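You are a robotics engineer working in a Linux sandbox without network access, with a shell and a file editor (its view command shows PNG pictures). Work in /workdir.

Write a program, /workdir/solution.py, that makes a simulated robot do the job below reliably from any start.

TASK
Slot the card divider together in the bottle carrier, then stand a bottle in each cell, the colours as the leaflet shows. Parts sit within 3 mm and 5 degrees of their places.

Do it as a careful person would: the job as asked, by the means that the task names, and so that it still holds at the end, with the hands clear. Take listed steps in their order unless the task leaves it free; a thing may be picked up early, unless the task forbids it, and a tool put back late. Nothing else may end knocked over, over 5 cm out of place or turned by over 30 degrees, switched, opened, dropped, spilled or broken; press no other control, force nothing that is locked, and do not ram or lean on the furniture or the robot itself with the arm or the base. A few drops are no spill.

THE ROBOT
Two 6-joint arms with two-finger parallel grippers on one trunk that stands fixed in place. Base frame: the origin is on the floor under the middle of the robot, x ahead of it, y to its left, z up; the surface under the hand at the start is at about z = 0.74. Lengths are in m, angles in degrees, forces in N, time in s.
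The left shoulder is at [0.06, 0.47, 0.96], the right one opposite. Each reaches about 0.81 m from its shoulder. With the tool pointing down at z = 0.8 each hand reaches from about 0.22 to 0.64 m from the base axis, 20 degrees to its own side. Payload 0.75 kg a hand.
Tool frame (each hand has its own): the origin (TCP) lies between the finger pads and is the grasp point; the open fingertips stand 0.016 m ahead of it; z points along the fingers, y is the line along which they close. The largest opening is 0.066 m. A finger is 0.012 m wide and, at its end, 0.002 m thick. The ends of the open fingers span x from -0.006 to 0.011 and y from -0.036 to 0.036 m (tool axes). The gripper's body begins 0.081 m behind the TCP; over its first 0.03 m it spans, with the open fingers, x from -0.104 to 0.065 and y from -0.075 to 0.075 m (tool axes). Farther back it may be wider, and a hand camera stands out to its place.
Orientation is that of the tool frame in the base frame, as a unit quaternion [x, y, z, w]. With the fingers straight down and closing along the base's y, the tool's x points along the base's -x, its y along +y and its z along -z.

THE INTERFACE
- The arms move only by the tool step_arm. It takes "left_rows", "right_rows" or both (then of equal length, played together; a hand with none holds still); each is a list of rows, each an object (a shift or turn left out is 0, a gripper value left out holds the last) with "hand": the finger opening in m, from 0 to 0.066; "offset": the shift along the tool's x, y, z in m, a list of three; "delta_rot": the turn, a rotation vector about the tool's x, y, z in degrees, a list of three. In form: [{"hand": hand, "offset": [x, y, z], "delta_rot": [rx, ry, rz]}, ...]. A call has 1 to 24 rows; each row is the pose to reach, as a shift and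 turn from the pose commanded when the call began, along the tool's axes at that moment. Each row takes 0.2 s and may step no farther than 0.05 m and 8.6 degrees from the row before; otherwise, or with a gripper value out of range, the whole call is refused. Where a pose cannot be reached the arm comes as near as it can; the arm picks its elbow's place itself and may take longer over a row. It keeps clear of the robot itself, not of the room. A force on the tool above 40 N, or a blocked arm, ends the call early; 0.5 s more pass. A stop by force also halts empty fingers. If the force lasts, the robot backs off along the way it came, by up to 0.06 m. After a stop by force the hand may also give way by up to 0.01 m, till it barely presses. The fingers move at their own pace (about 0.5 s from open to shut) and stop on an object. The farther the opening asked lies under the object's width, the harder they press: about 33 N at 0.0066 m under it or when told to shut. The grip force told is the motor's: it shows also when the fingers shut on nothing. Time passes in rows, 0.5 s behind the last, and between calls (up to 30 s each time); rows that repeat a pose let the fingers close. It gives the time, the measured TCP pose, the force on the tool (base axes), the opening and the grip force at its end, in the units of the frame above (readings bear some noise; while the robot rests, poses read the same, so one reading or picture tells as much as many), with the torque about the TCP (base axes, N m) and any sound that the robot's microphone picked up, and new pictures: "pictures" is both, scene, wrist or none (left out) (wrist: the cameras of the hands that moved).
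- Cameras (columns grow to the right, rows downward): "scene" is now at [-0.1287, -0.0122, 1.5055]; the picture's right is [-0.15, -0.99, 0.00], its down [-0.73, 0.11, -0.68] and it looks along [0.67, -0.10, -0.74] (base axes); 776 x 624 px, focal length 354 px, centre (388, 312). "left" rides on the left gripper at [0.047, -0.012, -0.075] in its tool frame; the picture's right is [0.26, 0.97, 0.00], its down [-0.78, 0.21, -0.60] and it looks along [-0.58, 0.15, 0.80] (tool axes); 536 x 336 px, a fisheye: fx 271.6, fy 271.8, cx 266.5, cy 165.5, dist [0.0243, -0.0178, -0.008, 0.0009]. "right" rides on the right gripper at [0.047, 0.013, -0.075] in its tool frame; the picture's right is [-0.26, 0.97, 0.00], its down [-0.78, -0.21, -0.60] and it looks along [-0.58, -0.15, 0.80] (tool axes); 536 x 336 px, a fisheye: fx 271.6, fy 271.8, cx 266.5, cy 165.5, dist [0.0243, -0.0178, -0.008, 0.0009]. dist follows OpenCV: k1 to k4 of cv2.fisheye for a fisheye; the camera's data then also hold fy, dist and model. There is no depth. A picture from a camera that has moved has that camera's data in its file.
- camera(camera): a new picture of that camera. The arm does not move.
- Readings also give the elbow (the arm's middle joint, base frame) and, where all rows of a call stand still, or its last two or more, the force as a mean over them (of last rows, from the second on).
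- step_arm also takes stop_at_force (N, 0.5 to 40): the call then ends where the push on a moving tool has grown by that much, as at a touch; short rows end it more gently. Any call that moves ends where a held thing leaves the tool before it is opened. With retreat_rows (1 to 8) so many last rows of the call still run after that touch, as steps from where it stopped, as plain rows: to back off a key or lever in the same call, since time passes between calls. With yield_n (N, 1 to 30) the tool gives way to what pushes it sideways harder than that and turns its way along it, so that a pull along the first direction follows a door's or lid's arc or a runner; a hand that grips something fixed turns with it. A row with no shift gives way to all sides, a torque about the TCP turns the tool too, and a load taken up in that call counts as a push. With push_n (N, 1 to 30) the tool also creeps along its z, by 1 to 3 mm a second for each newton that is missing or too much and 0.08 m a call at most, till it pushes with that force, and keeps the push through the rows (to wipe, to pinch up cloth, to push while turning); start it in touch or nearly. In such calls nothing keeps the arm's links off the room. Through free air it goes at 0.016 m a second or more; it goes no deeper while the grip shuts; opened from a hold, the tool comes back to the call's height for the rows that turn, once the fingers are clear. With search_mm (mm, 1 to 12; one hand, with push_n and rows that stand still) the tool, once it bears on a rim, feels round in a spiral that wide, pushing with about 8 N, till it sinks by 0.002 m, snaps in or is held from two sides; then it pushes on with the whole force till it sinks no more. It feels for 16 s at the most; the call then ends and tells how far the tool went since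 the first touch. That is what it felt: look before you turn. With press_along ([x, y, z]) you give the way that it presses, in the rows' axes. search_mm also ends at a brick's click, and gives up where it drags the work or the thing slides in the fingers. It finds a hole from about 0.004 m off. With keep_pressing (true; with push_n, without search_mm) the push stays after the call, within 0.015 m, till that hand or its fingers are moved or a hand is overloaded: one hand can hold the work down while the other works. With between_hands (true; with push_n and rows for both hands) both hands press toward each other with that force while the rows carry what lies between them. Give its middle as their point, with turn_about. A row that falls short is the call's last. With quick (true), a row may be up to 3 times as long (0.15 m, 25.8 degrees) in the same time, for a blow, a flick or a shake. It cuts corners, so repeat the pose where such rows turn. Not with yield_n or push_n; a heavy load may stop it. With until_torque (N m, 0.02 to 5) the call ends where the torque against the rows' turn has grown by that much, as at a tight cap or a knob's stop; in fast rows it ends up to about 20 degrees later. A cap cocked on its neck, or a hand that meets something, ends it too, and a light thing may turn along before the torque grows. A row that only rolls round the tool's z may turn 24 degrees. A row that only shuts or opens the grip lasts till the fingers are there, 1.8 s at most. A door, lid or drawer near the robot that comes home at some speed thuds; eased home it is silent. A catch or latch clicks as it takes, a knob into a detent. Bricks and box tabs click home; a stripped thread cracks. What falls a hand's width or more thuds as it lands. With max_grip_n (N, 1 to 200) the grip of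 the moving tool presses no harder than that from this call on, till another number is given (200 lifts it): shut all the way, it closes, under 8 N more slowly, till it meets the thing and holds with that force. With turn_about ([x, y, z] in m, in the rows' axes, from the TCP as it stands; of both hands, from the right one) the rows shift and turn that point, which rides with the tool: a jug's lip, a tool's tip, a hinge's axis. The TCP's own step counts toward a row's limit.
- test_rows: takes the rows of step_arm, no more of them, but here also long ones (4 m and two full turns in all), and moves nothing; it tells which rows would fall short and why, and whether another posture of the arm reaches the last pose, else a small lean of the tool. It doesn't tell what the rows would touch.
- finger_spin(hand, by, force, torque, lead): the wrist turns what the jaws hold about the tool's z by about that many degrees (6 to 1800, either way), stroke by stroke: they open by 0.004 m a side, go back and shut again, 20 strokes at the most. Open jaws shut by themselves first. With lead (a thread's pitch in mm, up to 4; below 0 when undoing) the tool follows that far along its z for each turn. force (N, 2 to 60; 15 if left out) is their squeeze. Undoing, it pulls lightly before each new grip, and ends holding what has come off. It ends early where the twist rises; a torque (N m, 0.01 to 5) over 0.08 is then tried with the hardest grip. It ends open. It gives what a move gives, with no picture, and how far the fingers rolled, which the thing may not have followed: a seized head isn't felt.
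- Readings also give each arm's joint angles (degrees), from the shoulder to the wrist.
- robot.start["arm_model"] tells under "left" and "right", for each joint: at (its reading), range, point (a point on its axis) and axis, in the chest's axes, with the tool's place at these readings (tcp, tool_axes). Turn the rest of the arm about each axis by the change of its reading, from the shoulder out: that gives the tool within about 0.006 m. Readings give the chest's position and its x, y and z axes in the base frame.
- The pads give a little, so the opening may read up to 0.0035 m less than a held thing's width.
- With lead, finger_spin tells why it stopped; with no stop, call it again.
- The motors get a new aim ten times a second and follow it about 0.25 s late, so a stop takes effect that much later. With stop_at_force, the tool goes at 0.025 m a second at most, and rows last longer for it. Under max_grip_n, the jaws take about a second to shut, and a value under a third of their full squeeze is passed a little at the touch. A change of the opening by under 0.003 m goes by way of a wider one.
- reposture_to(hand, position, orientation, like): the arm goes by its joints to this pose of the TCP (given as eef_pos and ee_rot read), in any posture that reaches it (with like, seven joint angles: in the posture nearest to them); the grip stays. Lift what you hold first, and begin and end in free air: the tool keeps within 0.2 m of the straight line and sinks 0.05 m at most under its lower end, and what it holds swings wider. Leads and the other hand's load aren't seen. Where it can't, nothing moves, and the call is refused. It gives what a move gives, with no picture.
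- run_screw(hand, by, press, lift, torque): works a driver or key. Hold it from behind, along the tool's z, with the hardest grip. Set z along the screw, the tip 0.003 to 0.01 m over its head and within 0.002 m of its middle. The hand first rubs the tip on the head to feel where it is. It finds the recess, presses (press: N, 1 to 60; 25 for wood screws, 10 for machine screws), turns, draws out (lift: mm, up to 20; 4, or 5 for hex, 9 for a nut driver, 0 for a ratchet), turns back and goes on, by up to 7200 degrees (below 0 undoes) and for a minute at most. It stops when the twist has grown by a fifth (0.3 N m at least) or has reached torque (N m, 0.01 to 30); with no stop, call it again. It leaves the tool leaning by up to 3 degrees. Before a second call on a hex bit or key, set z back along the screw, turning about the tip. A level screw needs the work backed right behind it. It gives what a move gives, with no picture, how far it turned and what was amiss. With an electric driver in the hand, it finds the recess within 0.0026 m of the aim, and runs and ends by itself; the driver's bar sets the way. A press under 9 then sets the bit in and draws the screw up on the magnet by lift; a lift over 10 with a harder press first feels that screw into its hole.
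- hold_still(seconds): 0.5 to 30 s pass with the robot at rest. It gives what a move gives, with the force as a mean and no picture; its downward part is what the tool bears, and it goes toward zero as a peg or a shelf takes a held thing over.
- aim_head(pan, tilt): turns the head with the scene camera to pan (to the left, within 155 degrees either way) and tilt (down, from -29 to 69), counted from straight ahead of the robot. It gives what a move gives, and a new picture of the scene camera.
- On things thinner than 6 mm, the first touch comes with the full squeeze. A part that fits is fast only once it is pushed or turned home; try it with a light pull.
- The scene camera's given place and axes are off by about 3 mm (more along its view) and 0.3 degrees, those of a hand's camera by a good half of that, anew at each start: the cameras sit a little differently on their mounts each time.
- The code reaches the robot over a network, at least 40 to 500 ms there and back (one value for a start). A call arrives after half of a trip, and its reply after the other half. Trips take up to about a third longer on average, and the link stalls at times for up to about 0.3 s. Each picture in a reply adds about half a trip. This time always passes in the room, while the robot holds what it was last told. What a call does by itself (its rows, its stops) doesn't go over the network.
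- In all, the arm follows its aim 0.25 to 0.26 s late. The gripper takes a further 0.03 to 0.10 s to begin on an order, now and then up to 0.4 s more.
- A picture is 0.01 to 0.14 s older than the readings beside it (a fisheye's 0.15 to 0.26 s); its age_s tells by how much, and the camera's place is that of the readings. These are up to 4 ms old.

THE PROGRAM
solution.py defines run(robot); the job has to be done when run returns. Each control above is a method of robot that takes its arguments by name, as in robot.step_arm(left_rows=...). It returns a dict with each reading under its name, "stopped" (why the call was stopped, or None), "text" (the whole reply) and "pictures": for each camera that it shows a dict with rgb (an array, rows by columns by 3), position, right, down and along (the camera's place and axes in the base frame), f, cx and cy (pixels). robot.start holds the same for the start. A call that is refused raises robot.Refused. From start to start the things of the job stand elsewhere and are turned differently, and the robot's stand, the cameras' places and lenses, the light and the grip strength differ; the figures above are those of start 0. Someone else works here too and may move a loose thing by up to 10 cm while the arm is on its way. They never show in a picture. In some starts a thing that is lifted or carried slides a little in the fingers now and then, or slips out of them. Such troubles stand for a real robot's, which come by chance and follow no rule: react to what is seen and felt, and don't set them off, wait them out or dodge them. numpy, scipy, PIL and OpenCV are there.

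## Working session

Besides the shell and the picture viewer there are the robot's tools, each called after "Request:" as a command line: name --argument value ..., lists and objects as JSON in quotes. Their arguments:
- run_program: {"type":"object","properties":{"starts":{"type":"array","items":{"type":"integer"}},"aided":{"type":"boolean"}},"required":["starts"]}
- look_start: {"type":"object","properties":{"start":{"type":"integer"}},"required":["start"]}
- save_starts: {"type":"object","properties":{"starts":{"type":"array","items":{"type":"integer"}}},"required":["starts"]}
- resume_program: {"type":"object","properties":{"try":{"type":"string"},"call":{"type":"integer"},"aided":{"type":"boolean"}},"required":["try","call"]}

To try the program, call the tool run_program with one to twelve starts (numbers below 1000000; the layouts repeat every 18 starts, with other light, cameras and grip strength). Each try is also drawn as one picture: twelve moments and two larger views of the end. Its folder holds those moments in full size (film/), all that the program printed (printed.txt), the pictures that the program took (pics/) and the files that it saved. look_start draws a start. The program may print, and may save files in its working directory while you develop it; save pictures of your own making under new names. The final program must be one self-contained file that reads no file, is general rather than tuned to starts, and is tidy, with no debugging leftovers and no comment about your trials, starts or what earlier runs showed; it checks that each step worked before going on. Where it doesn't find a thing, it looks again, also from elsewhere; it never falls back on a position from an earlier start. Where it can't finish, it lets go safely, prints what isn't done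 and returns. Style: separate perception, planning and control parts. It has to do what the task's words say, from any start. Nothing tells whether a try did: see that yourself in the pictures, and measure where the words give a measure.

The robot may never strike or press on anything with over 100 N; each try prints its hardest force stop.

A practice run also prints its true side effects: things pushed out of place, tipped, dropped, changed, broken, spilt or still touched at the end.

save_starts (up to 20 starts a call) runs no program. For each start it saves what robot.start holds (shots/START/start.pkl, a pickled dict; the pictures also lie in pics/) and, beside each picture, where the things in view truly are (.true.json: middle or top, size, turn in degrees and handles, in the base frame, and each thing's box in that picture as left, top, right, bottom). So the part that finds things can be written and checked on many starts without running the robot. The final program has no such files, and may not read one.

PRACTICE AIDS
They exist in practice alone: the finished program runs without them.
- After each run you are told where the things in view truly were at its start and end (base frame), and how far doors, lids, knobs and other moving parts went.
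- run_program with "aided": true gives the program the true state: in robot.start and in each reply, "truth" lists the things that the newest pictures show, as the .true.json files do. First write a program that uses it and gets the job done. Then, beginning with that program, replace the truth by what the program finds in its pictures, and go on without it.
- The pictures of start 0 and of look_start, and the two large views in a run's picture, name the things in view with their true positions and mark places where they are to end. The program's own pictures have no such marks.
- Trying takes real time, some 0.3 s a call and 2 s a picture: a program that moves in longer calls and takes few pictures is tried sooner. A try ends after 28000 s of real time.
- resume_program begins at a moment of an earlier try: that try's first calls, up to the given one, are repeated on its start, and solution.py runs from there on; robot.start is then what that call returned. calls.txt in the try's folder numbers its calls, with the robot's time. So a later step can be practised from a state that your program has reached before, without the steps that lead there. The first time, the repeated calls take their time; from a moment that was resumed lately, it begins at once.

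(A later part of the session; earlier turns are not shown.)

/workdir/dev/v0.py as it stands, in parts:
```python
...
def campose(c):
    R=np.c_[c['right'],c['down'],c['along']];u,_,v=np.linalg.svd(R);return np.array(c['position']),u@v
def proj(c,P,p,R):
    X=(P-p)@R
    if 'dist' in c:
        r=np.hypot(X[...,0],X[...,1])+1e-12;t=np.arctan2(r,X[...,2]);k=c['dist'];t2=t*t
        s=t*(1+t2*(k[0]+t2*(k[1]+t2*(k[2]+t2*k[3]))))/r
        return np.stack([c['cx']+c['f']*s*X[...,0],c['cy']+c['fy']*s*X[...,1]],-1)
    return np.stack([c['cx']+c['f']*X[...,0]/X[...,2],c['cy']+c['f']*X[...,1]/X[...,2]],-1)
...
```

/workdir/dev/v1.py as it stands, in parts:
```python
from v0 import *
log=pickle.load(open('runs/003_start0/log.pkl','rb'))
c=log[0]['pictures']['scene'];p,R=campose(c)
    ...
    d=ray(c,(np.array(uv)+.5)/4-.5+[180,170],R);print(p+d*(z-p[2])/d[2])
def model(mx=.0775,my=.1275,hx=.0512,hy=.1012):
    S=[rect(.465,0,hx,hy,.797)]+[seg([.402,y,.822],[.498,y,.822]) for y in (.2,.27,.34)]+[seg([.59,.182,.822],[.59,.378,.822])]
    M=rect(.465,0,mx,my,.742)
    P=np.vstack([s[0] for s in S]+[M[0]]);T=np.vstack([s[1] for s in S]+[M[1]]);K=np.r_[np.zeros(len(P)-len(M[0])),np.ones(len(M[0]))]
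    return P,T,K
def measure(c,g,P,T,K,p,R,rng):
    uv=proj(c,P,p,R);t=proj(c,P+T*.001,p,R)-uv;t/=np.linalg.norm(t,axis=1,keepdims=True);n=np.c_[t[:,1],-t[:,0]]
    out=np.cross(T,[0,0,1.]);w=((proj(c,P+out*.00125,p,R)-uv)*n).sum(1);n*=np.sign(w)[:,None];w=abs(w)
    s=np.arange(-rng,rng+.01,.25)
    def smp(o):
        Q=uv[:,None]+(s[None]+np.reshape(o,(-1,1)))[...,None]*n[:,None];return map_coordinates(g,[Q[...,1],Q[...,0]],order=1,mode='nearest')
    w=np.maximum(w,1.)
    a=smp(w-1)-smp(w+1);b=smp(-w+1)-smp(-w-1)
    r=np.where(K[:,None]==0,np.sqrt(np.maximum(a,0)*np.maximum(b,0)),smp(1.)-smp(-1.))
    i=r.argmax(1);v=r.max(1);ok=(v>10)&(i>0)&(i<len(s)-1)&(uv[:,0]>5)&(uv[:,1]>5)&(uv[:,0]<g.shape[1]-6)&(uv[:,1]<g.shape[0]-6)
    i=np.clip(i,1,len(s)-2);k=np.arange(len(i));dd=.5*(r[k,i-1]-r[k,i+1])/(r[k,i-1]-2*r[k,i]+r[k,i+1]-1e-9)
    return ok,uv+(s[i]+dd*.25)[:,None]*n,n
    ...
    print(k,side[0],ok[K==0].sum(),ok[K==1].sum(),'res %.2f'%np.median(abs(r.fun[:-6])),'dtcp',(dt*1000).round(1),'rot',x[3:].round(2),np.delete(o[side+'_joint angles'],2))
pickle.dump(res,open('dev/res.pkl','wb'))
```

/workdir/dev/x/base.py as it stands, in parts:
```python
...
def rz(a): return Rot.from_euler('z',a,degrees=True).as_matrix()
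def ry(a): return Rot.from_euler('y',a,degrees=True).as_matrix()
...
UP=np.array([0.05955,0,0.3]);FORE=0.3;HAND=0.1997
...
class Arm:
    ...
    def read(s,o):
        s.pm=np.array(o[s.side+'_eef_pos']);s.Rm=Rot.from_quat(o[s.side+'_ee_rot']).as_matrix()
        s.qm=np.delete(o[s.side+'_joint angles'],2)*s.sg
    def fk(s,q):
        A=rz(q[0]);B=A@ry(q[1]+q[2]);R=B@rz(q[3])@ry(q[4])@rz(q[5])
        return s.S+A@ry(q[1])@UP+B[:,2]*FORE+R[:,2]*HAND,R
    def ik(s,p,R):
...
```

```bash
cd /workdir; echo $PYTHONPATH; python3 dev/v1.py
```

```text
[0.5413 0.1318 0.742 ]
[0.3834 0.1307 0.742 ]
[ 0.3846 -0.1271  0.742 ]
[ 0.5412 -0.1262  0.742 ]
[0.5135 0.1013 0.797 ]
[ 0.4105 -0.0989  0.797 ]
[0.6999 0.2087 0.74  ]
[ 0.7066 -0.2144  0.74  ]
[ 0.7787 -0.5602  0.74  ]
5 l 143 43 res 0.26 dtcp [-4.2 -8.5 -5.8] rot [ 0.23 -6.33  0.44] [44.  27.2 79.5  0.6 58.7 -1. ]
6 l 161 4 res 0.17 dtcp [-2.2 -7.1 -3. ] rot [-0.08 -4.81  0.17] [49.5 31.8 71.6 -1.1 62.  50. ]
7 l 122 40 res 0.28 dtcp [-9.6 -6.2 -4.8] rot [-0.8  -6.24 -0.37] [ 47.7  31.4  76.8  -1.1  47.8 102.8]
8 l 111 79 res 0.14 dtcp [  0.1 -19.4   3. ] rot [-1.32 -1.61 -1.26] [  54.3   39.5   65.8  -28.1   59.6 -114.1]
9 l 113 152 res 0.19 dtcp [-15.7 -22.2   1.9] rot [-1.55 -6.46 -2.94] [ 60.9  44.3  63.3 -47.   57.5 -98.1]
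10 l 118 64 res 0.14 dtcp [ -5.8 -19.4  10.5] rot [-2.4  -1.29 -3.09] [ 66.7  51.1  49.3 -50.3  65.8 -97.5]
11 l 101 68 res 0.16 dtcp [ -8.3 -19.3   2.5] rot [-1.5 -1.5 -2.5] [  57.2   48.5   65.4  -34.8   47.3 -113.1]
12 l 133 77 res 0.16 dtcp [-17.1 -12.2   2.1] rot [-2.11 -6.52 -0.87] [  53.7   35.6   65.6  -17.6   49.1 -148.5]
13 l 117 49 res 0.21 dtcp [-0.2 -8.1 -0.3] rot [ 0.22 -3.66  0.24] [44.5 27.  75.3  0.4 63.4 58.9]
14 l 141 108 res 0.15 dtcp [ -8.2 -10.7  -3.8] rot [ 0.31 -7.32  0.36] [ 44.3  26.8  75.7   0.4  63.6 -60.6]
15 l 101 50 res 0.08 dtcp [-11.5 -14.1   0.7] rot [-0.02 -6.7  -0.13] [ 47.4  34.9  68.6  -1.4  51.6 -96.2]
16 l 152 91 res 0.23 dtcp [-12.6  -5.8  -8.1] rot [ 1.21 -5.79  1.49] [ 42.7  44.2  53.5  24.4  63.4 124.9]
17 l 92 60 res 0.14 dtcp [-11.   -7.6  -7.9] rot [ 1.83 -5.57  0.87] [ 41.5  46.8  63.6  34.6  49.9 112.9]
18 l 22 5 res 0.17 dtcp [  0.7 -50.  -12.8] rot [ 5.23 13.08  1.27] [ 41.5  50.4  64.5  37.1  46.1 109.2]
19 l 84 67 res 0.23 dtcp [-14.7  -8.  -12. ] rot [ 3.21 -4.95  0.89] [ 41.9  48.8  60.5  51.   46.9 104.5]
20 l 141 133 res 0.25 dtcp [-15.7  -1.5  -4.1] rot [-1.84 -5.61  1.27] [ 43.7  33.6  70.6  24.9  42.7 140.5]
21 l 74 59 res 0.25 dtcp [-12.2  -6.6  -8.5] rot [ 1.68 -5.18  1.79] [ 41.3  43.   61.4  31.9  55.5 117.6]
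22 l 74 70 res 0.30 dtcp [-2.7 -6.1 -8.5] rot [ 1.49 -0.7   0.68] [ 41.3  43.   61.3  31.9  55.5 117.6]
23 l 72 69 res 0.29 dtcp [-2.5 -5.3 -9. ] rot [ 1.03 -0.65  0.65] [ 41.3  43.4  60.7  31.9  55.8 117.6]
24 l 73 71 res 0.30 dtcp [-3.1 -6.1 -9.1] rot [ 1.34 -0.95  0.51] [ 41.3  43.5  60.5  31.9  55.9 117.6]
25 l 73 70 res 0.29 dtcp [-2.5 -5.8 -8.7] rot [ 1.25 -0.58  0.73] [ 41.3  43.5  60.6  31.9  55.8 117.6]
26 l 73 69 res 0.25 dtcp [-2.5 -6.  -8.7] rot [ 1.35 -0.59  0.77] [ 41.2  43.5  60.6  31.9  55.7 117.6]
27 l 73 70 res 0.25 dtcp [-2.3 -6.1 -8.5] rot [ 1.4  -0.43  0.89] [ 41.2  43.5  60.6  31.9  55.6 117.6]
28 l 67 67 res 0.20 dtcp [-2.7 -6.5 -7.7] rot [ 1.89 -0.51  0.92] [ 41.2  43.4  61.3  32.   55.3 117.5]
29 l 65 67 res 0.20 dtcp [-2.9 -6.2 -7.9] rot [ 1.85 -0.46  0.92] [ 41.2  43.4  61.6  32.   55.2 117.4]
30 l 69 63 res 0.27 dtcp [-12.3  -8.5  -8.1] rot [ 2.62 -5.43  1.44] [ 41.2  43.4  61.8  32.1  55.1 117.2]
31 l 69 60 res 0.21 dtcp [-11.8  -8.8  -7.6] rot [ 2.82 -5.25  1.51] [ 41.2  43.4  62.   32.2  55.1 117. ]
32 l 68 64 res 0.23 dtcp [-11.9  -8.6  -7.6] rot [ 2.77 -5.3   1.51] [ 41.2  43.4  62.   32.2  55.1 117. ]
33 l 68 63 res 0.24 dtcp [-11.8  -8.5  -7.8] rot [ 2.73 -5.25  1.51] [ 41.2  43.4  62.   32.2  55.1 117. ]
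34 l 70 59 res 0.22 dtcp [-11.6  -8.4  -7.8] rot [ 2.68 -5.28  1.5 ] [ 41.2  43.4  61.8  32.2  55.3 117.2]
35 l 70 59 res 0.29 dtcp [-11.5  -8.5  -7.7] rot [ 2.73 -5.2   1.54] [ 41.2  43.4  61.7  32.2  55.3 117.2]
36 l 95 75 res 0.24 dtcp [-12.   -6.3  -9.1] rot [ 1.6  -5.46  1.31] [ 41.2  43.4  61.4  31.9  55.6 117.4]
37 l 0 0 res nan dtcp [ 0. -0. -0.] rot [-0. -0.  0.] [ 21.7   2.   90.5  10.   84.  110.9]
38 r 146 40 res 0.19 dtcp [-8.4  3.9  3. ] rot [ 2.2  -3.13  2.54] [44.2 27.8 78.5  0.2 59.4 -0.3]
39 r 199 4 res 0.15 dtcp [-5.9  5.1  6.6] rot [ 2.47 -0.83  2.66] [49.8 31.8 71.8 -1.5 61.7 50. ]
40 r 84 71 res 0.16 dtcp [ 0.7 -0.7 11. ] rot [3.93 0.62 3.12] [ 47.7  31.4  76.5  -1.3  48.3 102.4]
41 r 170 69 res 0.21 dtcp [1.  2.7 3.2] rot [1.02 3.94 3.36] [  54.4   39.8   65.5  -28.2   59.7 -114. ]
42 r 153 76 res 0.13 dtcp [-0.1 -3.6  1.6] rot [-0.1   4.87  3.2 ] [ 60.8  44.5  63.2 -47.4  57.5 -98.2]
43 r 179 110 res 0.23 dtcp [-4.9  2.  -5.4] rot [-0.91  1.66  3.66] [ 66.7  51.9  47.6 -50.3  66.5 -98.1]
44 r 182 60 res 0.24 dtcp [-10.6   3.1   7.8] rot [ 0.69 -2.88  3.12] [  53.6   35.8   64.6  -18.    49.4 -148.3]
45 r 128 91 res 0.16 dtcp [10.5 -0.8  4.6] rot [4.6  2.98 3.69] [44.4 27.2 75.   0.1 63.7 58.6]
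46 r 245 10 res 0.20 dtcp [-2.3  2.5  8.8] rot [ 2.59 -0.51  3.07] [ 44.3  27.1  75.3   0.1  63.6 -60.5]
47 r 192 9 res 0.17 dtcp [-0.   2.2  8.7] rot [ 1.88 -0.74  2.88] [ 47.5  35.4  67.7  -1.5  52.5 -96.3]
48 r 118 133 res 0.22 dtcp [-5.7 -8.9  8.9] rot [ 7.2  -5.03  0.64] [ 42.6  44.3  53.4  24.3  63.7 124.5]
49 r 145 88 res 0.26 dtcp [13.6 -0.3 12.3] rot [ 1.53 -0.8  -0.76] [ 42.5  45.8  58.5  48.8  48.7 107.3]
50 r 149 131 res 0.24 dtcp [11.7 -6.9 10.8] rot [ 3.93 -0.17  1.01] [ 43.7  33.7  70.4  24.7  42.8 140.4]
51 r 62 79 res 0.24 dtcp [-5.4 -2.1  0.2] rot [ 4.18 -4.66  0.26] [ 43.8  33.6  70.5  24.6  42.6 140.4]
52 r 83 91 res 0.22 dtcp [-5.5 -9.1 11.1] rot [ 4.44 -5.45  0.38] [ 43.8  33.6  70.5  24.7  42.6 140.5]
numpy/_core/fromnumeric.py:3860: RuntimeWarning: Mean of empty slice.
  return _methods._mean(a, axis=axis, dtype=dtype,
numpy/_core/_methods.py:144: RuntimeWarning: invalid value encountered in scalar divide
  ret = ret.dtype.type(ret / rcount)
```

```bash
cd /workdir; sed -i 's/mx=.0775,my=.1275/mx=.079,my=.129/' dev/v1.py; cat >> dev/v1.py <<'E'
res=[r for r in res if r[3].sum()>150]
def F(z):
    P,T,K=model();P=P.copy();out=[]
    ax=np.abs(T[:,1])>.5;nr=150
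    for sl,(a,b,cz) in ((np.arange(nr),z[0:3]),(np.where(K==1)[0],(z[3],z[4],0))):
        P[sl,0]+=np.sign(P[sl,0]-.465)*a*.001*ax[sl];P[sl,1]+=np.sign(P[sl,1])*b*.001*~ax[sl];P[sl,2]+=cz*.001
    for i,(k,side,x,ok,m,n,(p,R)) in enumerate(res):
        x=z[5+6*i:11+6*i];c=log[k]['pictures'][side]
        out.append(((proj(c,P[ok],p+x[:3]*.001,Rot.from_rotvec(x[3:],degrees=True).as_matrix()@R)-m[ok])*n[ok]).sum(1))
    return np.concatenate(out)
r=least_squares(F,np.zeros(5+6*len(res)),loss='cauchy',f_scale=.3,max_nfev=15);print(r.x[:5],np.median(abs(r.fun)))
E
python3 dev/v1.py 2>/dev/null | tail -n +10 | cut -c1-90
```

```text
5 l 144 62 res 0.21 dtcp [-3.  -7.7 -4.9] rot [-0.02 -5.85  0.01] [44.  27.2 79.5  0.6 58.
6 l 161 46 res 0.30 dtcp [-2.2 -7.2 -3. ] rot [-0.11 -4.83  0.14] [49.5 31.8 71.6 -1.1 62.
7 l 130 49 res 0.26 dtcp [-7.5 -7.4 -2.7] rot [-0.58 -5.01 -0.35] [ 47.7  31.4  76.8  -1.1
8 l 120 80 res 0.16 dtcp [ -2.7 -17.    2.7] rot [-1.68 -2.97 -1.31] [  54.3   39.5   65.8
9 l 96 122 res 0.25 dtcp [-13.3 -14.9   5.1] rot [-3.66 -5.32 -2.59] [ 60.9  44.3  63.3 -4
10 l 82 149 res 0.20 dtcp [ -4.9 -23.3   1.8] rot [-1.48 -2.52 -2.72] [ 66.7  51.1  49.3 -
11 l 97 88 res 0.18 dtcp [ -8.8 -22.2   0.5] rot [-0.19 -2.74 -1.85] [  57.2   48.5   65.4
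12 l 93 144 res 0.17 dtcp [-13.3 -21.5  -2.3] rot [ 0.22 -4.85 -1.22] [  53.7   35.6   65.
13 l 145 44 res 0.17 dtcp [ 0.8 -7.3 -2.8] rot [ 0.56 -3.91  0.36] [44.5 27.  75.3  0.4 63
14 l 150 63 res 0.15 dtcp [ -4.8 -10.5  -1.7] rot [ 0.46 -5.94  0.37] [ 44.3  26.8  75.7  
15 l 103 63 res 0.18 dtcp [ -8.5 -11.7  -0.8] rot [-0.94 -5.27  0.2 ] [ 47.4  34.9  68.6  
16 l 151 118 res 0.24 dtcp [-9.1 -5.5 -7.9] rot [ 1.21 -4.24  1.45] [ 42.7  44.2  53.5  24
17 l 97 62 res 0.15 dtcp [-9.5 -7.8 -7.5] rot [ 1.85 -4.31  0.84] [ 41.5  46.8  63.6  34.6
18 l 20 5 res 0.11 dtcp [  1.2 -51.7 -15.2] rot [ 7.71 13.19  2.07] [ 41.5  50.4  64.5  37
19 l 87 89 res 0.25 dtcp [-12.6  -8.7 -11.8] rot [ 3.39 -3.57  0.84] [ 41.9  48.8  60.5  5
20 l 151 130 res 0.23 dtcp [-11.5  -6.5  -4.1] rot [-0.3  -4.12  0.92] [ 43.7  33.6  70.6 
21 l 73 72 res 0.16 dtcp [-4.5 -3.6 -9.2] rot [ 0.32 -1.71  0.64] [ 41.3  43.   61.4  31.9
22 l 73 75 res 0.18 dtcp [-4.6 -3.7 -9.1] rot [ 0.34 -1.72  0.69] [ 41.3  43.   61.3  31.9
23 l 72 75 res 0.17 dtcp [-4.5 -3.  -9.1] rot [ 0.09 -1.69  0.6 ] [ 41.3  43.4  60.7  31.9
24 l 73 75 res 0.17 dtcp [-4.5 -3.1 -9. ] rot [ 0.19 -1.67  0.75] [ 41.3  43.5  60.5  31.9
25 l 73 76 res 0.15 dtcp [-4.4 -3.1 -9.3] rot [ 0.03 -1.66  0.6 ] [ 41.3  43.5  60.6  31.9
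26 l 73 74 res 0.16 dtcp [-4.5 -3.3 -9.2] rot [ 0.15 -1.68  0.67] [ 41.2  43.5  60.6  31.9
27 l 73 75 res 0.17 dtcp [-4.4 -3.5 -9.2] rot [ 0.2  -1.65  0.66] [ 41.2  43.5  60.6  31.9
28 l 73 71 res 0.17 dtcp [-4.8 -4.7 -9.1] rot [ 0.84 -1.81  0.71] [ 41.2  43.4  61.3  32. 
29 l 70 69 res 0.20 dtcp [-5.1 -5.2 -9.1] rot [ 1.04 -1.85  0.73] [ 41.2  43.4  61.6  32. 
30 l 70 65 res 0.15 dtcp [-5.2 -5.9 -8.3] rot [ 1.48 -1.72  0.89] [ 41.2  43.4  61.8  32.1
31 l 43 92 res 0.17 dtcp [ -4.2  -8.8 -12.2] rot [ 1.81 -1.94  0.99] [ 41.2  43.4  62.   3
32 l 43 92 res 0.17 dtcp [ -4.1  -8.8 -12.1] rot [ 1.8  -1.92  0.98] [ 41.2  43.4  62.   3
33 l 68 62 res 0.15 dtcp [-5.  -6.  -7.9] rot [ 1.65 -1.76  0.88] [ 41.2  43.4  62.   32.2
34 l 70 65 res 0.21 dtcp [-4.7 -5.5 -8.6] rot [ 1.33 -1.8   0.81] [ 41.2  43.4  61.8  32.2
35 l 70 66 res 0.18 dtcp [-4.8 -5.5 -8.5] rot [ 1.32 -1.84  0.8 ] [ 41.2  43.4  61.7  32.2
36 l 94 93 res 0.17 dtcp [-9.9 -4.8 -9.2] rot [ 0.89 -4.16  1.48] [ 41.2  43.4  61.4  31.9
37 l 0 0 res nan dtcp [ 0. -0. -0.] rot [-0. -0.  0.] [ 21.7   2.   90.5  10.   84.  110.9
38 r 132 65 res 0.20 dtcp [-6.   5.5  5. ] rot [ 2.55 -1.92  2.62] [44.2 27.8 78.5  0.2 59
39 r 177 49 res 0.22 dtcp [-6.3  5.6  4. ] rot [ 2.72 -1.51  3.02] [49.8 31.8 71.8 -1.5 61
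40 r 55 110 res 0.18 dtcp [ 0.4 -0.1  5.4] rot [ 3.05 -0.58  2.68] [ 47.7  31.4  76.5  -1.
41 r 115 138 res 0.19 dtcp [-0.9  0.1 -1.7] rot [1.9  2.42 3.6 ] [  54.4   39.8   65.5  -2
42 r 157 75 res 0.15 dtcp [-2.8 -1.   1.2] rot [-0.49  3.58  3.14] [ 60.8  44.5  63.2 -47.
43 r 205 153 res 0.40 dtcp [-8.5  2.3 -3.5] rot [-1.46  0.85  3.56] [ 66.7  51.9  47.6 -50
44 r 179 134 res 0.32 dtcp [-4.7  3.1  4.8] rot [ 1.13 -0.67  3.11] [  53.6   35.8   64.6 
45 r 129 104 res 0.14 dtcp [6.  1.  5.5] rot [3.94 1.74 3.4 ] [44.4 27.2 75.   0.1 63.7 58
46 r 235 76 res 0.24 dtcp [-5.8  5.1  6.4] rot [ 2.65 -1.87  3.22] [ 44.3  27.1  75.3   0.
47 r 190 65 res 0.25 dtcp [-3.   2.   8.7] rot [ 1.98 -1.98  3.1 ] [ 47.5  35.4  67.7  -1.
48 r 139 133 res 0.23 dtcp [-1.8 -3.9 10.6] rot [ 5.44 -3.6   1.15] [ 42.6  44.3  53.4  24
49 r 146 101 res 0.22 dtcp [ 9.8 -0.4 12.8] rot [ 1.7  -2.24 -0.67] [ 42.5  45.8  58.5  48
50 r 170 174 res 0.30 dtcp [2.1 0.1 9.7] rot [ 2.09 -3.    0.87] [ 43.7  33.7  70.4  24.7 
51 r 68 60 res 0.13 dtcp [7.2 1.3 7.1] rot [ 2.3  -1.79  0.91] [ 43.8  33.6  70.5  24.6  4
52 r 104 91 res 0.30 dtcp [-1.3  0.2 10.2] rot [ 2.14 -3.97  0.99] [ 43.8  33.6  70.5  24.
[-0.7378 -0.831   0.0548  0.7083  0.6122] 0.11076036194777875
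```

```bash
cd /workdir; sed -i 's/mx=.079,my=.129,hx=.0512,hy=.1012/mx=.08,my=.13,hx=.0506,hy=.1006/; s/out\*.00125/out*.0015/' dev/v1.py; cat >> dev/v1.py <<'E'
ims=[]
for r in res:
    if r[0] in (11,17):
        c=log[r[0]]['pictures'][r[1]];p,R=r[6]
        X,Y=np.mgrid[.465+.065:.465-.065:-.0002,.125:-.125:-.0002]
        uv=proj(c,np.stack([X,Y,X*0+.797],-1),p,R).astype(np.float32)
        im=cv2.remap(c['rgb'][...,::-1],uv[...,0],uv[...,1],cv2.INTER_CUBIC)
        im[25::50,25::50]=(0,0,255);im[26::50,25::50]=(0,0,255)
        ims.append(im)
cv2.imwrite('dev/a.png',np.vstack(ims))
E
python3 dev/v1.py 2>/dev/null | tail -n +10 | cut -c1-70
```

```text
5 l 143 66 res 0.12 dtcp [ 0.2 -9.3 -3. ] rot [ 0.53 -4.4   0.09] [44.
6 l 162 49 res 0.16 dtcp [-0.6 -8.1 -3.2] rot [ 0.19 -4.36  0.13] [49.
7 l 129 107 res 0.49 dtcp [-2.  -9.1 -2.2] rot [-0.   -2.59 -0.83] [ 4
8 l 120 145 res 0.15 dtcp [ -5.4 -17.2   0.5] rot [-1.33 -4.28 -1.28] 
9 l 115 130 res 0.28 dtcp [ -8.5 -21.9   1.9] rot [-1.5  -3.04 -2.89] 
10 l 121 153 res 0.16 dtcp [-10.  -21.2   3.4] rot [-1.92 -3.76 -2.85]
11 l 112 115 res 0.26 dtcp [-10.2 -19.2   0.3] rot [-1.5  -3.7  -2.54]
12 l 132 148 res 0.15 dtcp [ -9.2 -15.9   1. ] rot [-1.06 -3.73 -1.02]
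13 l 117 96 res 0.14 dtcp [11.8 -8.6 -6.4] rot [ 1.4  -1.05  0.68] [44
14 l 150 103 res 0.20 dtcp [  0.5 -11.5  -2.3] rot [ 0.47 -4.13  0.3 ]
15 l 103 96 res 0.09 dtcp [ -5.1 -14.4  -0.8] rot [-0.11 -4.03 -0.09] 
16 l 152 182 res 0.14 dtcp [-6.7 -7.3 -9.2] rot [ 1.95 -3.17  1.34] [ 
17 l 98 100 res 0.16 dtcp [-7.9 -6.9 -8.8] rot [ 1.91 -3.01  0.83] [ 4
18 l 28 8 res 0.16 dtcp [-16.2  55.7 -31.9] rot [-13.04  14.91  11.76]
19 l 89 115 res 0.14 dtcp [-10.3  -7.6 -12.5] rot [ 2.64 -2.25  1.01] 
20 l 150 204 res 0.11 dtcp [ -8.3 -10.7  -5.3] rot [ 1.   -3.04  0.67]
21 l 70 93 res 0.27 dtcp [ -7.3  -2.  -12.1] rot [-0.7  -3.    0.92] [
22 l 70 96 res 0.27 dtcp [ -6.9  -2.  -12.2] rot [-0.77 -2.95  0.84] [
23 l 73 75 res 0.13 dtcp [-7.5 -6.7 -9.9] rot [ 1.6  -3.03  1.14] [ 41
24 l 73 76 res 0.13 dtcp [ -7.5  -6.8 -10. ] rot [ 1.69 -3.03  1.17] [
25 l 73 75 res 0.14 dtcp [-7.6 -6.8 -9.9] rot [ 1.63 -3.03  1.16] [ 41
26 l 73 75 res 0.13 dtcp [ -7.4  -7.  -10. ] rot [ 1.7  -3.    1.17] [
27 l 73 76 res 0.12 dtcp [ -7.5  -6.9 -10. ] rot [ 1.63 -3.    1.18] [
28 l 70 92 res 0.20 dtcp [ -7.   -3.3 -11.8] rot [-0.17 -2.99  0.91] [
29 l 71 95 res 0.21 dtcp [ -7.4  -4.  -11.2] rot [ 0.27 -3.01  0.92] [
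30 l 70 95 res 0.20 dtcp [ -7.6  -4.6 -11. ] rot [ 0.5  -3.02  0.93] [
31 l 69 94 res 0.20 dtcp [ -7.3  -4.7 -10.6] rot [ 0.69 -2.99  1.03] [
32 l 69 95 res 0.21 dtcp [ -7.2  -4.6 -10.5] rot [ 0.65 -2.99  0.96] [
33 l 69 96 res 0.20 dtcp [ -7.3  -4.7 -10.6] rot [ 0.67 -3.03  0.99] [
34 l 70 94 res 0.24 dtcp [ -7.1  -4.3 -11. ] rot [ 0.5  -3.03  0.95] [
35 l 70 96 res 0.22 dtcp [ -7.   -4.1 -11.1] rot [ 0.35 -3.04  0.92] [
36 l 94 103 res 0.13 dtcp [ -7.5  -6.5 -10. ] rot [ 1.58 -3.01  1.21] 
37 l 0 0 res nan dtcp [ 0. -0. -0.] rot [-0. -0.  0.] [ 21.7   2.   90
38 r 153 73 res 0.11 dtcp [-2.6  2.6  4.5] rot [ 3.09 -0.76  2.81] [44
39 r 199 51 res 0.12 dtcp [-4.2  4.3  4.7] rot [ 2.85 -0.65  2.9 ] [49
40 r 83 113 res 0.18 dtcp [-3.4  3.   6.7] rot [ 2.28 -1.57  2.45] [ 4
41 r 173 142 res 0.15 dtcp [-4.4  2.6  1.2] rot [1.15 1.35 3.51] [  54
42 r 165 142 res 0.16 dtcp [-5.1  0.8 -1.6] rot [-0.31  2.25  3.22] [ 
43 r 205 94 res 0.14 dtcp [-4.2  1.2 -3. ] rot [-1.02  2.57  3.48] [ 6
44 r 183 154 res 0.15 dtcp [-2.8  2.4  5.6] rot [ 1.08 -0.26  3.05] [ 
45 r 132 109 res 0.10 dtcp [0.2 3.7 6.5] rot [3.12 0.42 2.9 ] [44.4 27
46 r 246 119 res 0.16 dtcp [-1.8  3.1  5.5] rot [ 3.02 -0.56  3.14] [ 
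47 r 191 97 res 0.11 dtcp [-0.7  1.8  6.5] rot [ 2.3  -0.97  2.88] [ 4
48 r 150 200 res 0.18 dtcp [1.4 2.  9.6] rot [ 3.51 -2.42  1.65] [ 42.
49 r 147 145 res 0.14 dtcp [ 6.3 -2.4 11.4] rot [ 2.54 -3.48 -0.54] [ 
50 r 172 178 res 0.09 dtcp [ 3.4 -0.9 10.5] rot [ 2.15 -2.84  0.9 ] [ 
51 r 85 63 res 0.09 dtcp [ 2.8 -0.2 10.9] rot [ 2.04 -2.89  0.88] [ 43
52 r 106 93 res 0.10 dtcp [ 2.8 -0.5 10.5] rot [ 2.15 -2.87  0.89] [ 4
[-0.2461 -0.432   0.4372 -0.2085 -0.4103] 0.14101057701010902
```

View /workdir/dev/a.png

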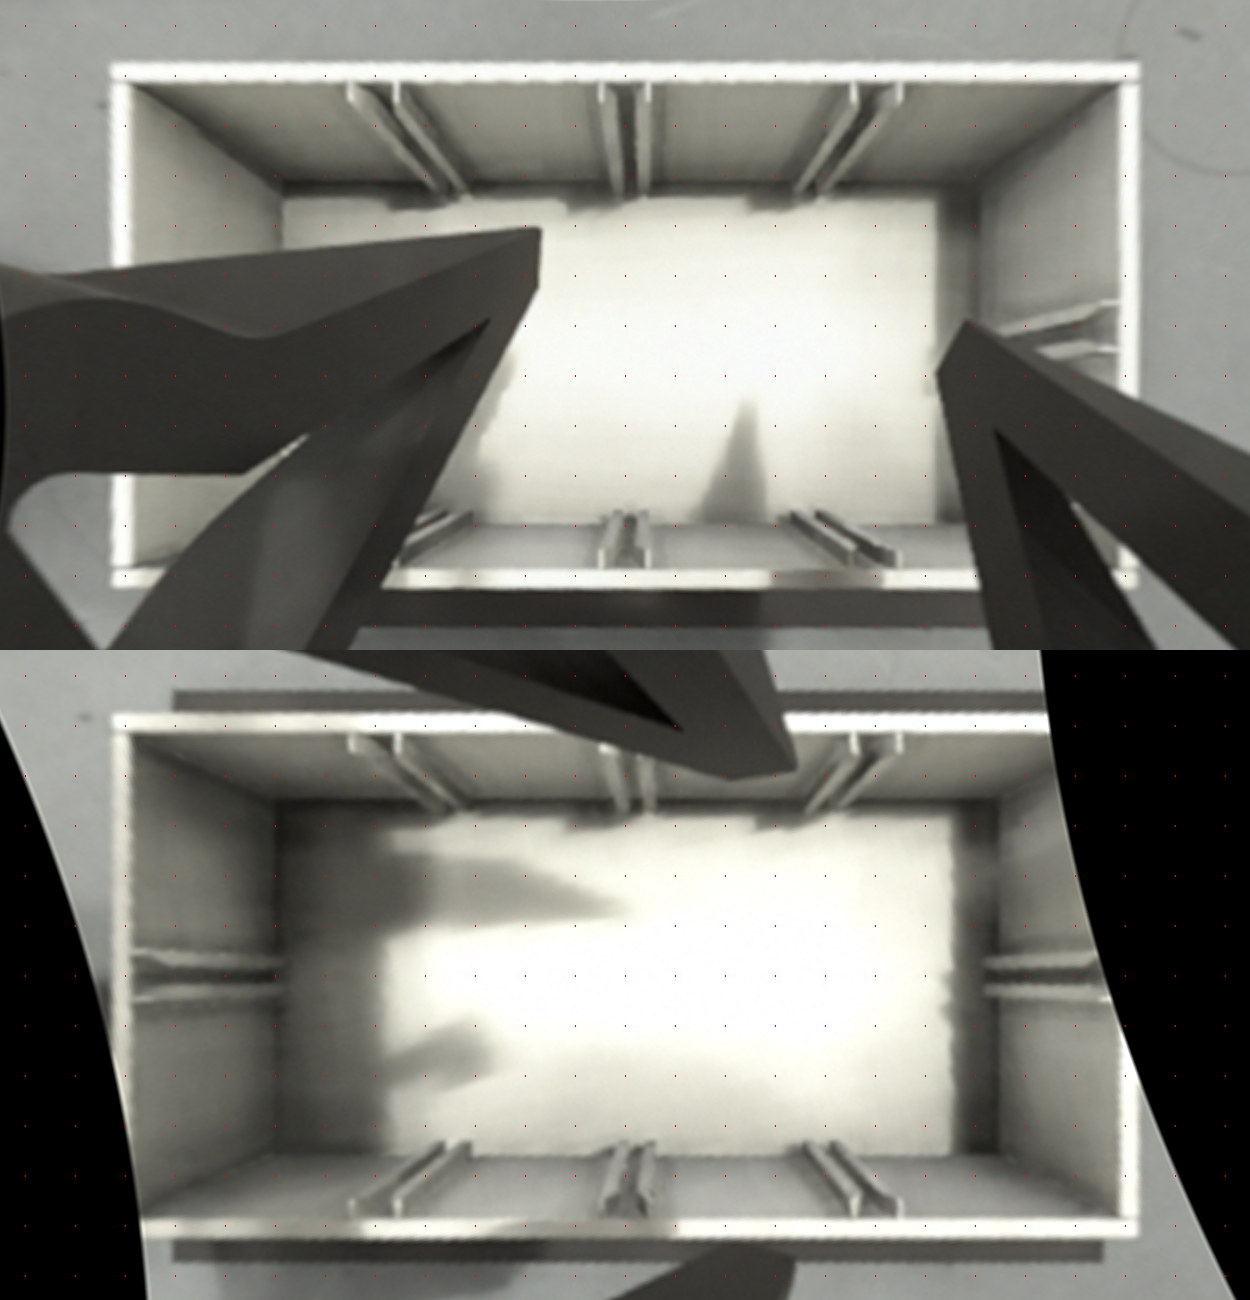

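```bash
cd /workdir; cat > dev/v2.py <<'E'
from v0 import *
src=open('dev/v1.py').read();exec(src[src.index('def model'):src.index('res=[]')].replace('.0015','.002'))
log=pickle.load(open('runs/003_start0/log.pkl','rb'));res=pickle.load(open('dev/res.pkl','rb'))
def frames(A,q):
    R1=rz(q[0]);R2=R1@ry(q[1]);R3=R2@ry(q[2]);R4=R3@rz(q[3]);R5=R4@ry(q[4]);R6=R5@rz(q[5])
    E=A.S+R2@UP;W=E+R3[:,2]*FORE;p=W+R6[:,2]*HAND
    ax=[R1[:,2],R1[:,1],R1[:,1],R3[:,2],R4[:,1],R5[:,2]];pt=[A.S,A.S,E,W,W,W]
    ms=[(1,.8,A.S+R2@[.02,0,.21]),(2,.3,E+R3[:,2]*.105),(3,.4,E+R3[:,2]*.25),(4,.11,W+R5[:,2]*.047),(5,.6,p+R6@[-.024,0,-.09])]
    tau=np.array([sum(np.cross(c-pt[j],[0,0,-9.81*m])@ax[j] for k,m,c in ms if k>=j) for j in range(6)])
    return tau
def RV(v): return Rot.from_rotvec(v,degrees=True).as_matrix()
for side in('left','right'):
    A=Arm(None,side);V=[]
    for r in res:
        if r[1]!=side or r[0]==37: continue
        o=log[r[0]];A.read(o);c=o['pictures'][side];p,R=campose(c);q=A.ik(A.pm,A.Rm)
        V.append(dict(k=r[0],c=c,q=q,tau=frames(A,q),mp=A.Rm.T@(p-A.pm),mR=A.Rm.T@R,fit=r[6],g=gaussian_filter(c['rgb'].astype(float).mean(2),.6)))
    def pose(v,z):
        p,R=A.fk(v['q']+z[:6]+z[6:12]*v['tau']);p=p+z[12:15]*.001
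        return p+R@(v['mp']+z[15:18]*.001),R@RV(z[18:21])@v['mR']
    sig=np.r_[[3]*6,[2]*6,[3]*3,[2]*3,[.5]*3]
    def F(z):
        out=[]
        for v in V:
            p,R=pose(v,z);out+=[(p-v['fit'][0])*1000,Rot.from_matrix(R@v['fit'][1].T).as_rotvec(degrees=True)*3]
        return np.r_[np.concatenate(out),z/sig]
    z=least_squares(F,np.zeros(21),loss='soft_l1').x
    def mod(p):
        P,T,K=model(.08,.13,.0505,.1005);out=np.cross(T,[0,0,1.]);P[(K==1)&(((p-P)*out).sum(1)>0),2]=.74
        return P,T,K
    for rng in(5,3,2):
        for v in V:
            v['M']=mod(pose(v,z)[0]);v['m']=measure(v['c'],v['g'],*v['M'],*pose(v,z),rng)
        def rs(v,p,R):
            ok,m,n=v['m'];return ((proj(v['c'],v['M'][0][ok],p,R)-m[ok])*n[ok]).sum(1)
        r=least_squares(lambda z:np.concatenate([rs(v,*pose(v,z))*(.3 if 22<=v['k']<=35 else 1) for v in V]+[z/sig*.3]),z,loss='cauchy',f_scale=rng/4,max_nfev=10);z=r.x
    print(side,z.reshape(-1,3).round(2).tolist())
    for v in V:
        p,R=pose(v,z);r0=rs(v,p,R);piv=np.array([.465,0,.797])
        r=least_squares(lambda x:np.r_[rs(v,piv+RV(x[3:])@(p-piv)+x[:3]*.001,RV(x[3:])@R),x*.01],np.zeros(6),loss='cauchy',f_scale=.4)
        K=v['M'][2][v['m'][0]]
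        print(v['k'],len(r0),'%.2f %.2f'%(np.median(abs(r0)),np.median(abs(r.fun))),r.x.round(2),'bias %.2f %.2f'%(np.median(r.fun[:-6][K==0]),np.median(r.fun[:-6][K==1])))
E
python3 dev/v2.py 2>&1 | grep -v Warn
```

```text
left [[-1.27, -0.55, -1.31], [3.99, -2.86, 26.89], [0.0, 0.06, 0.51], [-0.26, -0.15, 0.34], [-7.33, -3.29, -2.02], [-12.84, -19.15, 2.58], [-0.15, 0.03, -29.47]]
5 208 0.15 0.11 [-0.03 -0.19 -0.22  0.1  -0.11  0.05] bias -0.00 0.10
6 207 0.23 0.17 [ 0.2  -0.16 -0.06  0.05 -0.17  0.03] bias 0.03 0.37
7 206 0.18 0.18 [-0.05 -0.01 -0.07  0.04  0.12 -0.05] bias 0.04 -0.35
8 267 0.58 0.15 [ 0.33  0.42 -0.65 -0.14 -0.26  0.34] bias -0.08 0.15
9 244 0.42 0.25 [ 0.03  0.12 -0.56  0.27  0.45  0.02] bias 0.19 -0.26
10 275 0.22 0.18 [ 0.28 -0.13 -0.25 -0.04  0.03 -0.1 ] bias -0.05 0.05
11 211 0.61 0.27 [-0.32  0.94 -0.39  0.13 -0.52 -0.08] bias -0.25 0.29
12 281 0.29 0.15 [-0.42 -0.08  0.37  0.03 -0.13 -0.04] bias -0.07 0.13
13 187 0.19 0.12 [ 0.68 -0.1  -1.17  0.3  -0.22  0.16] bias -0.05 0.13
14 252 0.22 0.22 [ 0.25 -0.17 -0.4   0.05  0.27  0.01] bias 0.15 -0.38
15 199 0.20 0.11 [-0.32  0.05 -0.03  0.14 -0.22  0.01] bias -0.10 0.12
16 271 0.50 0.13 [-0.43  1.07  0.08  0.4  -0.09 -0.11] bias -0.09 0.11
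17 193 0.40 0.15 [ 0.11 -0.01  0.94  0.21 -0.2   0.  ] bias -0.08 0.16
18 51 0.39 0.13 [-0.42 -1.45 -0.27  0.4  -0.44  0.03] bias -0.01 0.05
19 203 0.23 0.14 [ 0.06 -0.08  0.43  0.37 -0.14 -0.09] bias -0.07 0.10
20 354 0.24 0.13 [-0.07 -1.16  0.4   0.38 -0.18 -0.06] bias -0.06 0.09
21 145 0.28 0.13 [-0.26  0.22 -0.08  0.02 -0.3  -0.06] bias -0.05 0.15
22 147 0.25 0.13 [-0.12  0.11 -0.06  0.09 -0.25  0.  ] bias -0.08 0.12
23 148 0.23 0.12 [-0.06  0.19 -0.03 -0.01 -0.29 -0.05] bias -0.04 0.06
24 147 0.23 0.11 [-0.1   0.26 -0.07 -0.   -0.27 -0.03] bias -0.06 0.10
25 148 0.19 0.13 [-0.22 -0.1  -0.05  0.03 -0.27 -0.04] bias -0.03 0.12
26 149 0.18 0.12 [-0.09  0.04 -0.19 -0.04 -0.29 -0.05] bias -0.04 0.09
27 149 0.21 0.12 [-0.14 -0.08 -0.16  0.   -0.24 -0.02] bias -0.05 0.10
28 148 0.19 0.10 [ 0.01  0.13 -0.01 -0.06 -0.31 -0.06] bias -0.04 0.12
29 166 0.35 0.17 [-0.22  0.48 -0.36 -0.34 -0.29 -0.09] bias -0.11 0.19
30 165 0.43 0.16 [-0.33  0.37 -0.61 -0.35 -0.27 -0.1 ] bias -0.11 0.12
31 164 0.24 0.19 [-0.03  0.48 -0.79 -1.02 -0.25 -0.13] bias -0.12 0.14
32 164 0.24 0.18 [-0.09  0.34 -0.17 -0.42 -0.24 -0.08] bias -0.10 0.14
33 164 0.26 0.20 [-0.09  0.36 -0.28 -0.46 -0.25 -0.08] bias -0.12 0.14
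34 162 0.45 0.18 [ 0.25  0.29 -0.23 -0.42 -0.26 -0.05] bias -0.10 0.17
35 161 0.36 0.16 [ 0.24  0.24 -0.14 -0.36 -0.24 -0.09] bias -0.10 0.15
36 204 0.24 0.16 [-0.07  0.1  -0.19 -0.04 -0.2   0.05] bias -0.03 0.13
right [[-1.18, 0.54, -1.16], [3.06, -2.44, -5.11], [0.0, -0.01, 0.21], [0.05, 0.04, 0.87], [-10.97, -1.94, 4.67], [1.24, -0.06, 0.52], [-0.04, -0.16, 0.01]]
38 225 0.15 0.10 [ 0.09  0.   -0.34  0.05  0.17 -0.04] bias -0.00 0.04
39 250 0.16 0.11 [ 0.13  0.07 -0.03 -0.04  0.04 -0.11] bias 0.02 -0.02
40 196 0.30 0.23 [-0.38  0.1   0.3  -0.   -0.31  0.04] bias -0.23 0.19
41 315 0.15 0.13 [-0.07  0.   -0.08  0.02 -0.06 -0.  ] bias -0.03 0.07
42 307 0.17 0.14 [-0.07  0.01 -0.05  0.1  -0.05  0.03] bias -0.05 0.08
43 299 0.16 0.13 [ 0.19 -0.08 -0.19  0.04  0.14  0.02] bias 0.00 0.08
44 337 0.18 0.14 [ 0.   -0.2   0.37 -0.06  0.01 -0.08] bias 0.01 0.03
45 241 0.20 0.10 [ 0.31 -0.04  0.95  0.15  1.25 -0.04] bias 0.04 -0.04
46 365 0.18 0.17 [ 0.01  0.16  0.11 -0.03  0.1   0.05] bias 0.08 -0.07
47 288 0.15 0.11 [0.09 0.21 0.   0.02 0.   0.01] bias -0.01 0.12
48 350 0.23 0.21 [ 0.11 -0.17 -0.19  0.07 -0.02 -0.05] bias -0.04 0.00
49 291 0.17 0.13 [-0.11 -0.05  0.05  0.02 -0.    0.04] bias -0.04 0.12
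50 350 0.17 0.09 [ 0.21 -0.17 -0.13  0.01 -0.01  0.01] bias -0.05 0.08
51 149 0.19 0.09 [-0.26  0.22  0.22 -0.04 -0.09 -0.01] bias -0.00 0.07
52 199 0.18 0.08 [-0.22  0.19 -0.14  0.01  0.03  0.02] bias 0.01 0.06
```

```bash
cd /workdir; cat > dev/v3.py <<'E'
src=open('dev/v2.py').read();exec(src[:src.index("for side in('left'")])
def gn(F,z,sig,sc,it=5):
    for i in range(it):
        r=F(z);J=np.stack([(F(z+np.eye(len(z))[k]*1e-3)-r)/1e-3 for k in range(len(z))],1)
        d=np.zeros(len(z))
        for j in range(8):
            w=1/(1+((r+J@d)/sc)**2)
            H=J.T@(J*w[:,None])+np.diag(1/sig**2);d=-np.linalg.solve(H,J.T@(w*r)+z/sig**2)
        z=z+d
    return z,np.sqrt(np.diag(np.linalg.inv(H)))
for side in('left','right'):
    A=Arm(None,side);V=[]
    for r in res:
        if r[1]!=side or r[0]==37: continue
        o=log[r[0]];A.read(o);c=o['pictures'][side];p,R=campose(c);q=A.ik(A.pm,A.Rm)
        V.append(dict(k=r[0],c=c,q=q,pm=A.pm,Rc=R,qm=A.qm,qc=o['cmd'][3],tau=frames(A,q),mp=A.Rm.T@(p-A.pm),mR=A.Rm.T@R,fit=r[6],g=gaussian_filter(c['rgb'].astype(float).mean(2),.6)))
    mp=np.mean([v['mp'] for v in V],0);mR=Rot.from_matrix([v['mR'] for v in V]).mean().as_matrix()
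    print(np.std([v['mp'] for v in V],0),np.mean([v['q']-v['qm'] for v in V],0),np.std([v['q']-v['qm'] for v in V],0))
    for v in V: v['q']=A.ik(v['pm'],v['Rc']@mR.T)
    def pose(v,z):
        sg=np.tanh(v['tau']/.03);sg[0]=np.tanh((v['q'][0]-v['qc'][0])/.1);sg[1:3]=0
        p,R=A.fk(v['q']+z[:6]+z[6:12]*v['tau']+z[21:27]*sg);p=p+z[12:15]*.001
        return p+R@(mp+z[15:18]*.001),R@RV(z[18:21])@mR
    sig=np.r_[[3]*6,[2]*6,[10]*3,[2]*3,[.3]*3,[.3]*6]
    def F(z):
        out=[]
        for v in V:
            p,R=pose(v,z);out+=[(p-v['fit'][0])*1000,Rot.from_matrix(R@v['fit'][1].T).as_rotvec(degrees=True)*3]
        return np.concatenate(out)
    z,_=gn(F,np.zeros(27),sig,3,3)
    def mod(p):
        P,T,K=model(.0798,.1298,.0504,.1004);out=np.cross(T,[0,0,1.]);P[(K==1)&(((p-P)*out).sum(1)>0),2]=.74
        return P,T,K
    for rng in(5,3,2):
        for v in V:
            v['M']=mod(pose(v,z)[0]);v['m']=measure(v['c'],v['g'],*v['M'],*pose(v,z),rng)
        def rs(v,p,R):
            ok,m,n=v['m'];return ((proj(v['c'],v['M'][0][ok],p,R)-m[ok])*n[ok]).sum(1)
        z,sd=gn(lambda z:np.concatenate([rs(v,*pose(v,z))*(.3 if 22<=v['k']<=35 else 1) for v in V]),z,sig,rng/4,2)
    print(side,z.reshape(-1,3).round(2).tolist(),'\n',sd.reshape(-1,3).round(2).tolist())
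    for v in V:
        p,R=pose(v,z);r0=rs(v,p,R);piv=np.array([.465,0,.797])
        f=lambda x:rs(v,piv+RV(x[3:])@(p-piv)+x[:3]*.001,RV(x[3:])@R)
        x,_=gn(f,np.zeros(6),np.r_[3,3,3,.3,.3,.3],.4,2)
        if not 23<v['k']<36 or v['k']%3==0:print(v['k'],len(r0),'%.2f %.2f'%(np.median(abs(r0)),np.median(abs(f(x)))),x.round(2),v['tau'].round(2))
E
python3 dev/v3.py 2>&1 | grep -v Warn
```

```text
[0.0002 0.0003 0.0002] [-0.0127  0.0051 -0.0316  0.0168  0.0193 -0.0746] [0.0414 0.0429 0.0803 0.0879 0.0778 0.0974]
left [[-1.25, -0.14, -1.39], [4.0, -2.65, -2.52], [0.0, 0.05, 0.46], [-0.25, -0.38, 1.28], [-7.64, -2.75, -0.68], [-1.63, 1.98, 2.79], [-0.14, -0.01, -0.05], [0.01, 0.0, 0.0], [-0.05, -0.15, 0.01]] 
 [[0.04, 0.23, 0.29], [0.02, 0.26, 0.3], [2.0, 0.02, 0.07], [0.12, 0.13, 1.65], [0.57, 0.4, 0.8], [0.17, 0.27, 0.44], [0.03, 0.03, 0.3], [0.0, 0.3, 0.3], [0.01, 0.27, 0.09]]
5 207 0.18 0.11 [-0.01 -0.36 -0.04  0.15 -0.13  0.08] [ 0.    7.07  3.55  0.01  0.31 -0.  ]
6 209 0.15 0.12 [-0.03 -0.18  0.04  0.05 -0.05  0.03] [ 0.    7.45  3.55 -0.12  0.26 -0.03]
7 189 0.23 0.15 [-0.15  0.24 -0.43  0.06  0.01 -0.04] [ 0.    7.32  3.47 -0.14  0.26 -0.06]
8 262 0.52 0.16 [ 0.34  0.13 -0.57 -0.13 -0.18  0.31] [ 0.    7.84  3.39 -0.18  0.09  0.  ]
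9 243 0.42 0.28 [-0.06  0.04 -0.86  0.06  0.32 -0.02] [ 0.    8.16  3.41 -0.32  0.05 -0.  ]
10 270 0.22 0.17 [ 0.43 -0.07 -0.3  -0.05  0.09 -0.11] [ 0.    8.63  3.5  -0.4   0.05 -0.  ]
11 218 0.57 0.24 [-0.12  1.   -0.51  0.08 -0.3  -0.03] [ 0.    8.26  3.27 -0.19  0.1  -0.  ]
12 276 0.15 0.12 [-0.15 -0.17 -0.01  0.04 -0.1  -0.05] [ 0.    7.73  3.56 -0.11  0.22 -0.  ]
13 187 0.16 0.11 [ 0.08 -0.39 -0.3   0.16 -0.09  0.06] [ 0.    7.05  3.54 -0.12  0.24 -0.03]
14 252 0.27 0.21 [ 0.27 -0.2  -0.32 -0.01  0.07  0.02] [0.   7.03 3.53 0.12 0.24 0.03]
15 199 0.27 0.11 [-0.53  0.1  -0.15  0.07 -0.2   0.03] [0.   7.69 3.56 0.12 0.28 0.06]
16 268 0.61 0.13 [-0.61  1.16  0.    0.33 -0.14 -0.1 ] [0.   8.24 3.5  0.17 0.13 0.  ]
17 193 0.51 0.12 [ 0.05  0.09  1.1   0.14 -0.23 -0.01] [ 0.    8.25  3.36  0.2   0.12 -0.  ]
18 48 0.31 0.16 [-0.01  0.05  0.06  0.22 -0.    0.01] [ 0.    8.35  3.26  0.19  0.1  -0.  ]
19 199 0.27 0.14 [-0.08 -0.14  0.39  0.29 -0.25 -0.11] [0.   8.48 3.47 0.31 0.09 0.  ]
20 350 0.21 0.12 [-0.15 -0.78  0.22  0.24 -0.18 -0.1 ] [0.   7.59 3.57 0.15 0.25 0.  ]
21 145 0.41 0.12 [ 0.13  0.25 -0.04  0.1  -0.23 -0.03] [0.   8.13 3.46 0.21 0.13 0.  ]
22 147 0.39 0.12 [ 0.15  0.2  -0.05  0.1  -0.18  0.02] [0.   8.13 3.46 0.21 0.13 0.  ]
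23 146 0.42 0.13 [ 0.23  0.2   0.04  0.01 -0.26 -0.03] [0.   8.16 3.46 0.21 0.13 0.  ]
24 146 0.45 0.13 [ 0.23  0.28  0.05  0.04 -0.22  0.  ] [0.   8.16 3.46 0.21 0.13 0.  ]
27 148 0.23 0.14 [-0.12  0.1   0.08  0.07 -0.24 -0.04] [0.   8.17 3.46 0.21 0.13 0.  ]
30 163 0.37 0.17 [ 0.09  0.28 -0.22 -0.14 -0.22 -0.04] [0.   8.14 3.44 0.21 0.12 0.  ]
33 162 0.35 0.17 [ 0.01  0.21 -0.27 -0.11 -0.25 -0.05] [0.   8.13 3.44 0.21 0.12 0.  ]
36 207 0.22 0.16 [-0.21  0.09 -0.02 -0.01 -0.2   0.01] [0.   8.14 3.45 0.21 0.12 0.  ]
[0.0002 0.0002 0.0002] [-0.0223 -0.0078 -0.0099 -0.0052  0.0245  0.0307] [0.0263 0.0574 0.1038 0.0499 0.1129 0.0632]
right [[-1.13, 0.27, -1.68], [3.12, -2.35, -5.04], [0.0, -0.02, 0.43], [0.18, -0.26, -0.22], [-9.51, -1.96, 3.05], [0.98, -0.18, 0.34], [-0.03, -0.12, -0.04], [0.0, 0.0, 0.0], [-0.03, -0.06, 0.07]] 
 [[0.04, 0.19, 0.3], [0.02, 0.25, 0.3], [2.0, 0.01, 0.08], [0.13, 0.15, 1.6], [0.55, 0.37, 0.73], [0.15, 0.28, 0.47], [0.02, 0.03, 0.3], [0.0, 0.3, 0.3], [0.01, 0.25, 0.09]]
38 225 0.15 0.10 [ 0.14  0.03 -0.24  0.04  0.1  -0.02] [ 0.    7.12  3.55 -0.    0.31  0.  ]
39 249 0.14 0.12 [-0.02  0.09  0.17 -0.06 -0.01 -0.08] [0.   7.43 3.55 0.12 0.27 0.03]
40 192 0.24 0.20 [-0.16 -0.    0.1  -0.01 -0.23  0.02] [0.   7.33 3.47 0.14 0.25 0.06]
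41 312 0.15 0.13 [ 0.01  0.08  0.    0.01 -0.05 -0.02] [0.   7.85 3.39 0.18 0.09 0.  ]
42 304 0.19 0.15 [-0.09  0.13 -0.26  0.1  -0.    0.03] [0.   8.17 3.41 0.33 0.05 0.  ]
43 297 0.16 0.14 [ 0.15 -0.14 -0.05  0.03  0.05  0.02] [0.   8.68 3.5  0.4  0.06 0.  ]
44 335 0.19 0.14 [ 0.01 -0.21  0.48 -0.06  0.04 -0.08] [0.   7.76 3.57 0.11 0.23 0.  ]
45 238 0.15 0.17 [-0.1  -0.06  0.46  0.12  0.7   0.02] [0.   7.07 3.54 0.12 0.24 0.03]
46 363 0.19 0.17 [ 0.    0.32 -0.1  -0.01  0.08  0.03] [ 0.    7.04  3.54 -0.12  0.24 -0.03]
47 285 0.12 0.11 [ 0.09  0.05 -0.04  0.03  0.01  0.03] [ 0.    7.73  3.56 -0.12  0.27 -0.06]
48 347 0.24 0.20 [-0.   -0.17 -0.38 -0.02 -0.06 -0.07] [ 0.    8.25  3.5  -0.16  0.12 -0.  ]
49 288 0.15 0.14 [-0.06 -0.05  0.    0.03 -0.02 -0.  ] [ 0.    8.41  3.57 -0.31  0.14  0.  ]
50 346 0.14 0.09 [ 0.18 -0.08 -0.02 -0.01 -0.02  0.01] [ 0.    7.6   3.57 -0.14  0.25 -0.  ]
51 146 0.23 0.09 [-0.33  0.26  0.16 -0.06 -0.04 -0.  ] [ 0.    7.59  3.57 -0.14  0.25 -0.  ]
52 199 0.20 0.07 [-0.26  0.23 -0.09 -0.02  0.01  0.04] [ 0.    7.6   3.57 -0.14  0.25 -0.  ]
```

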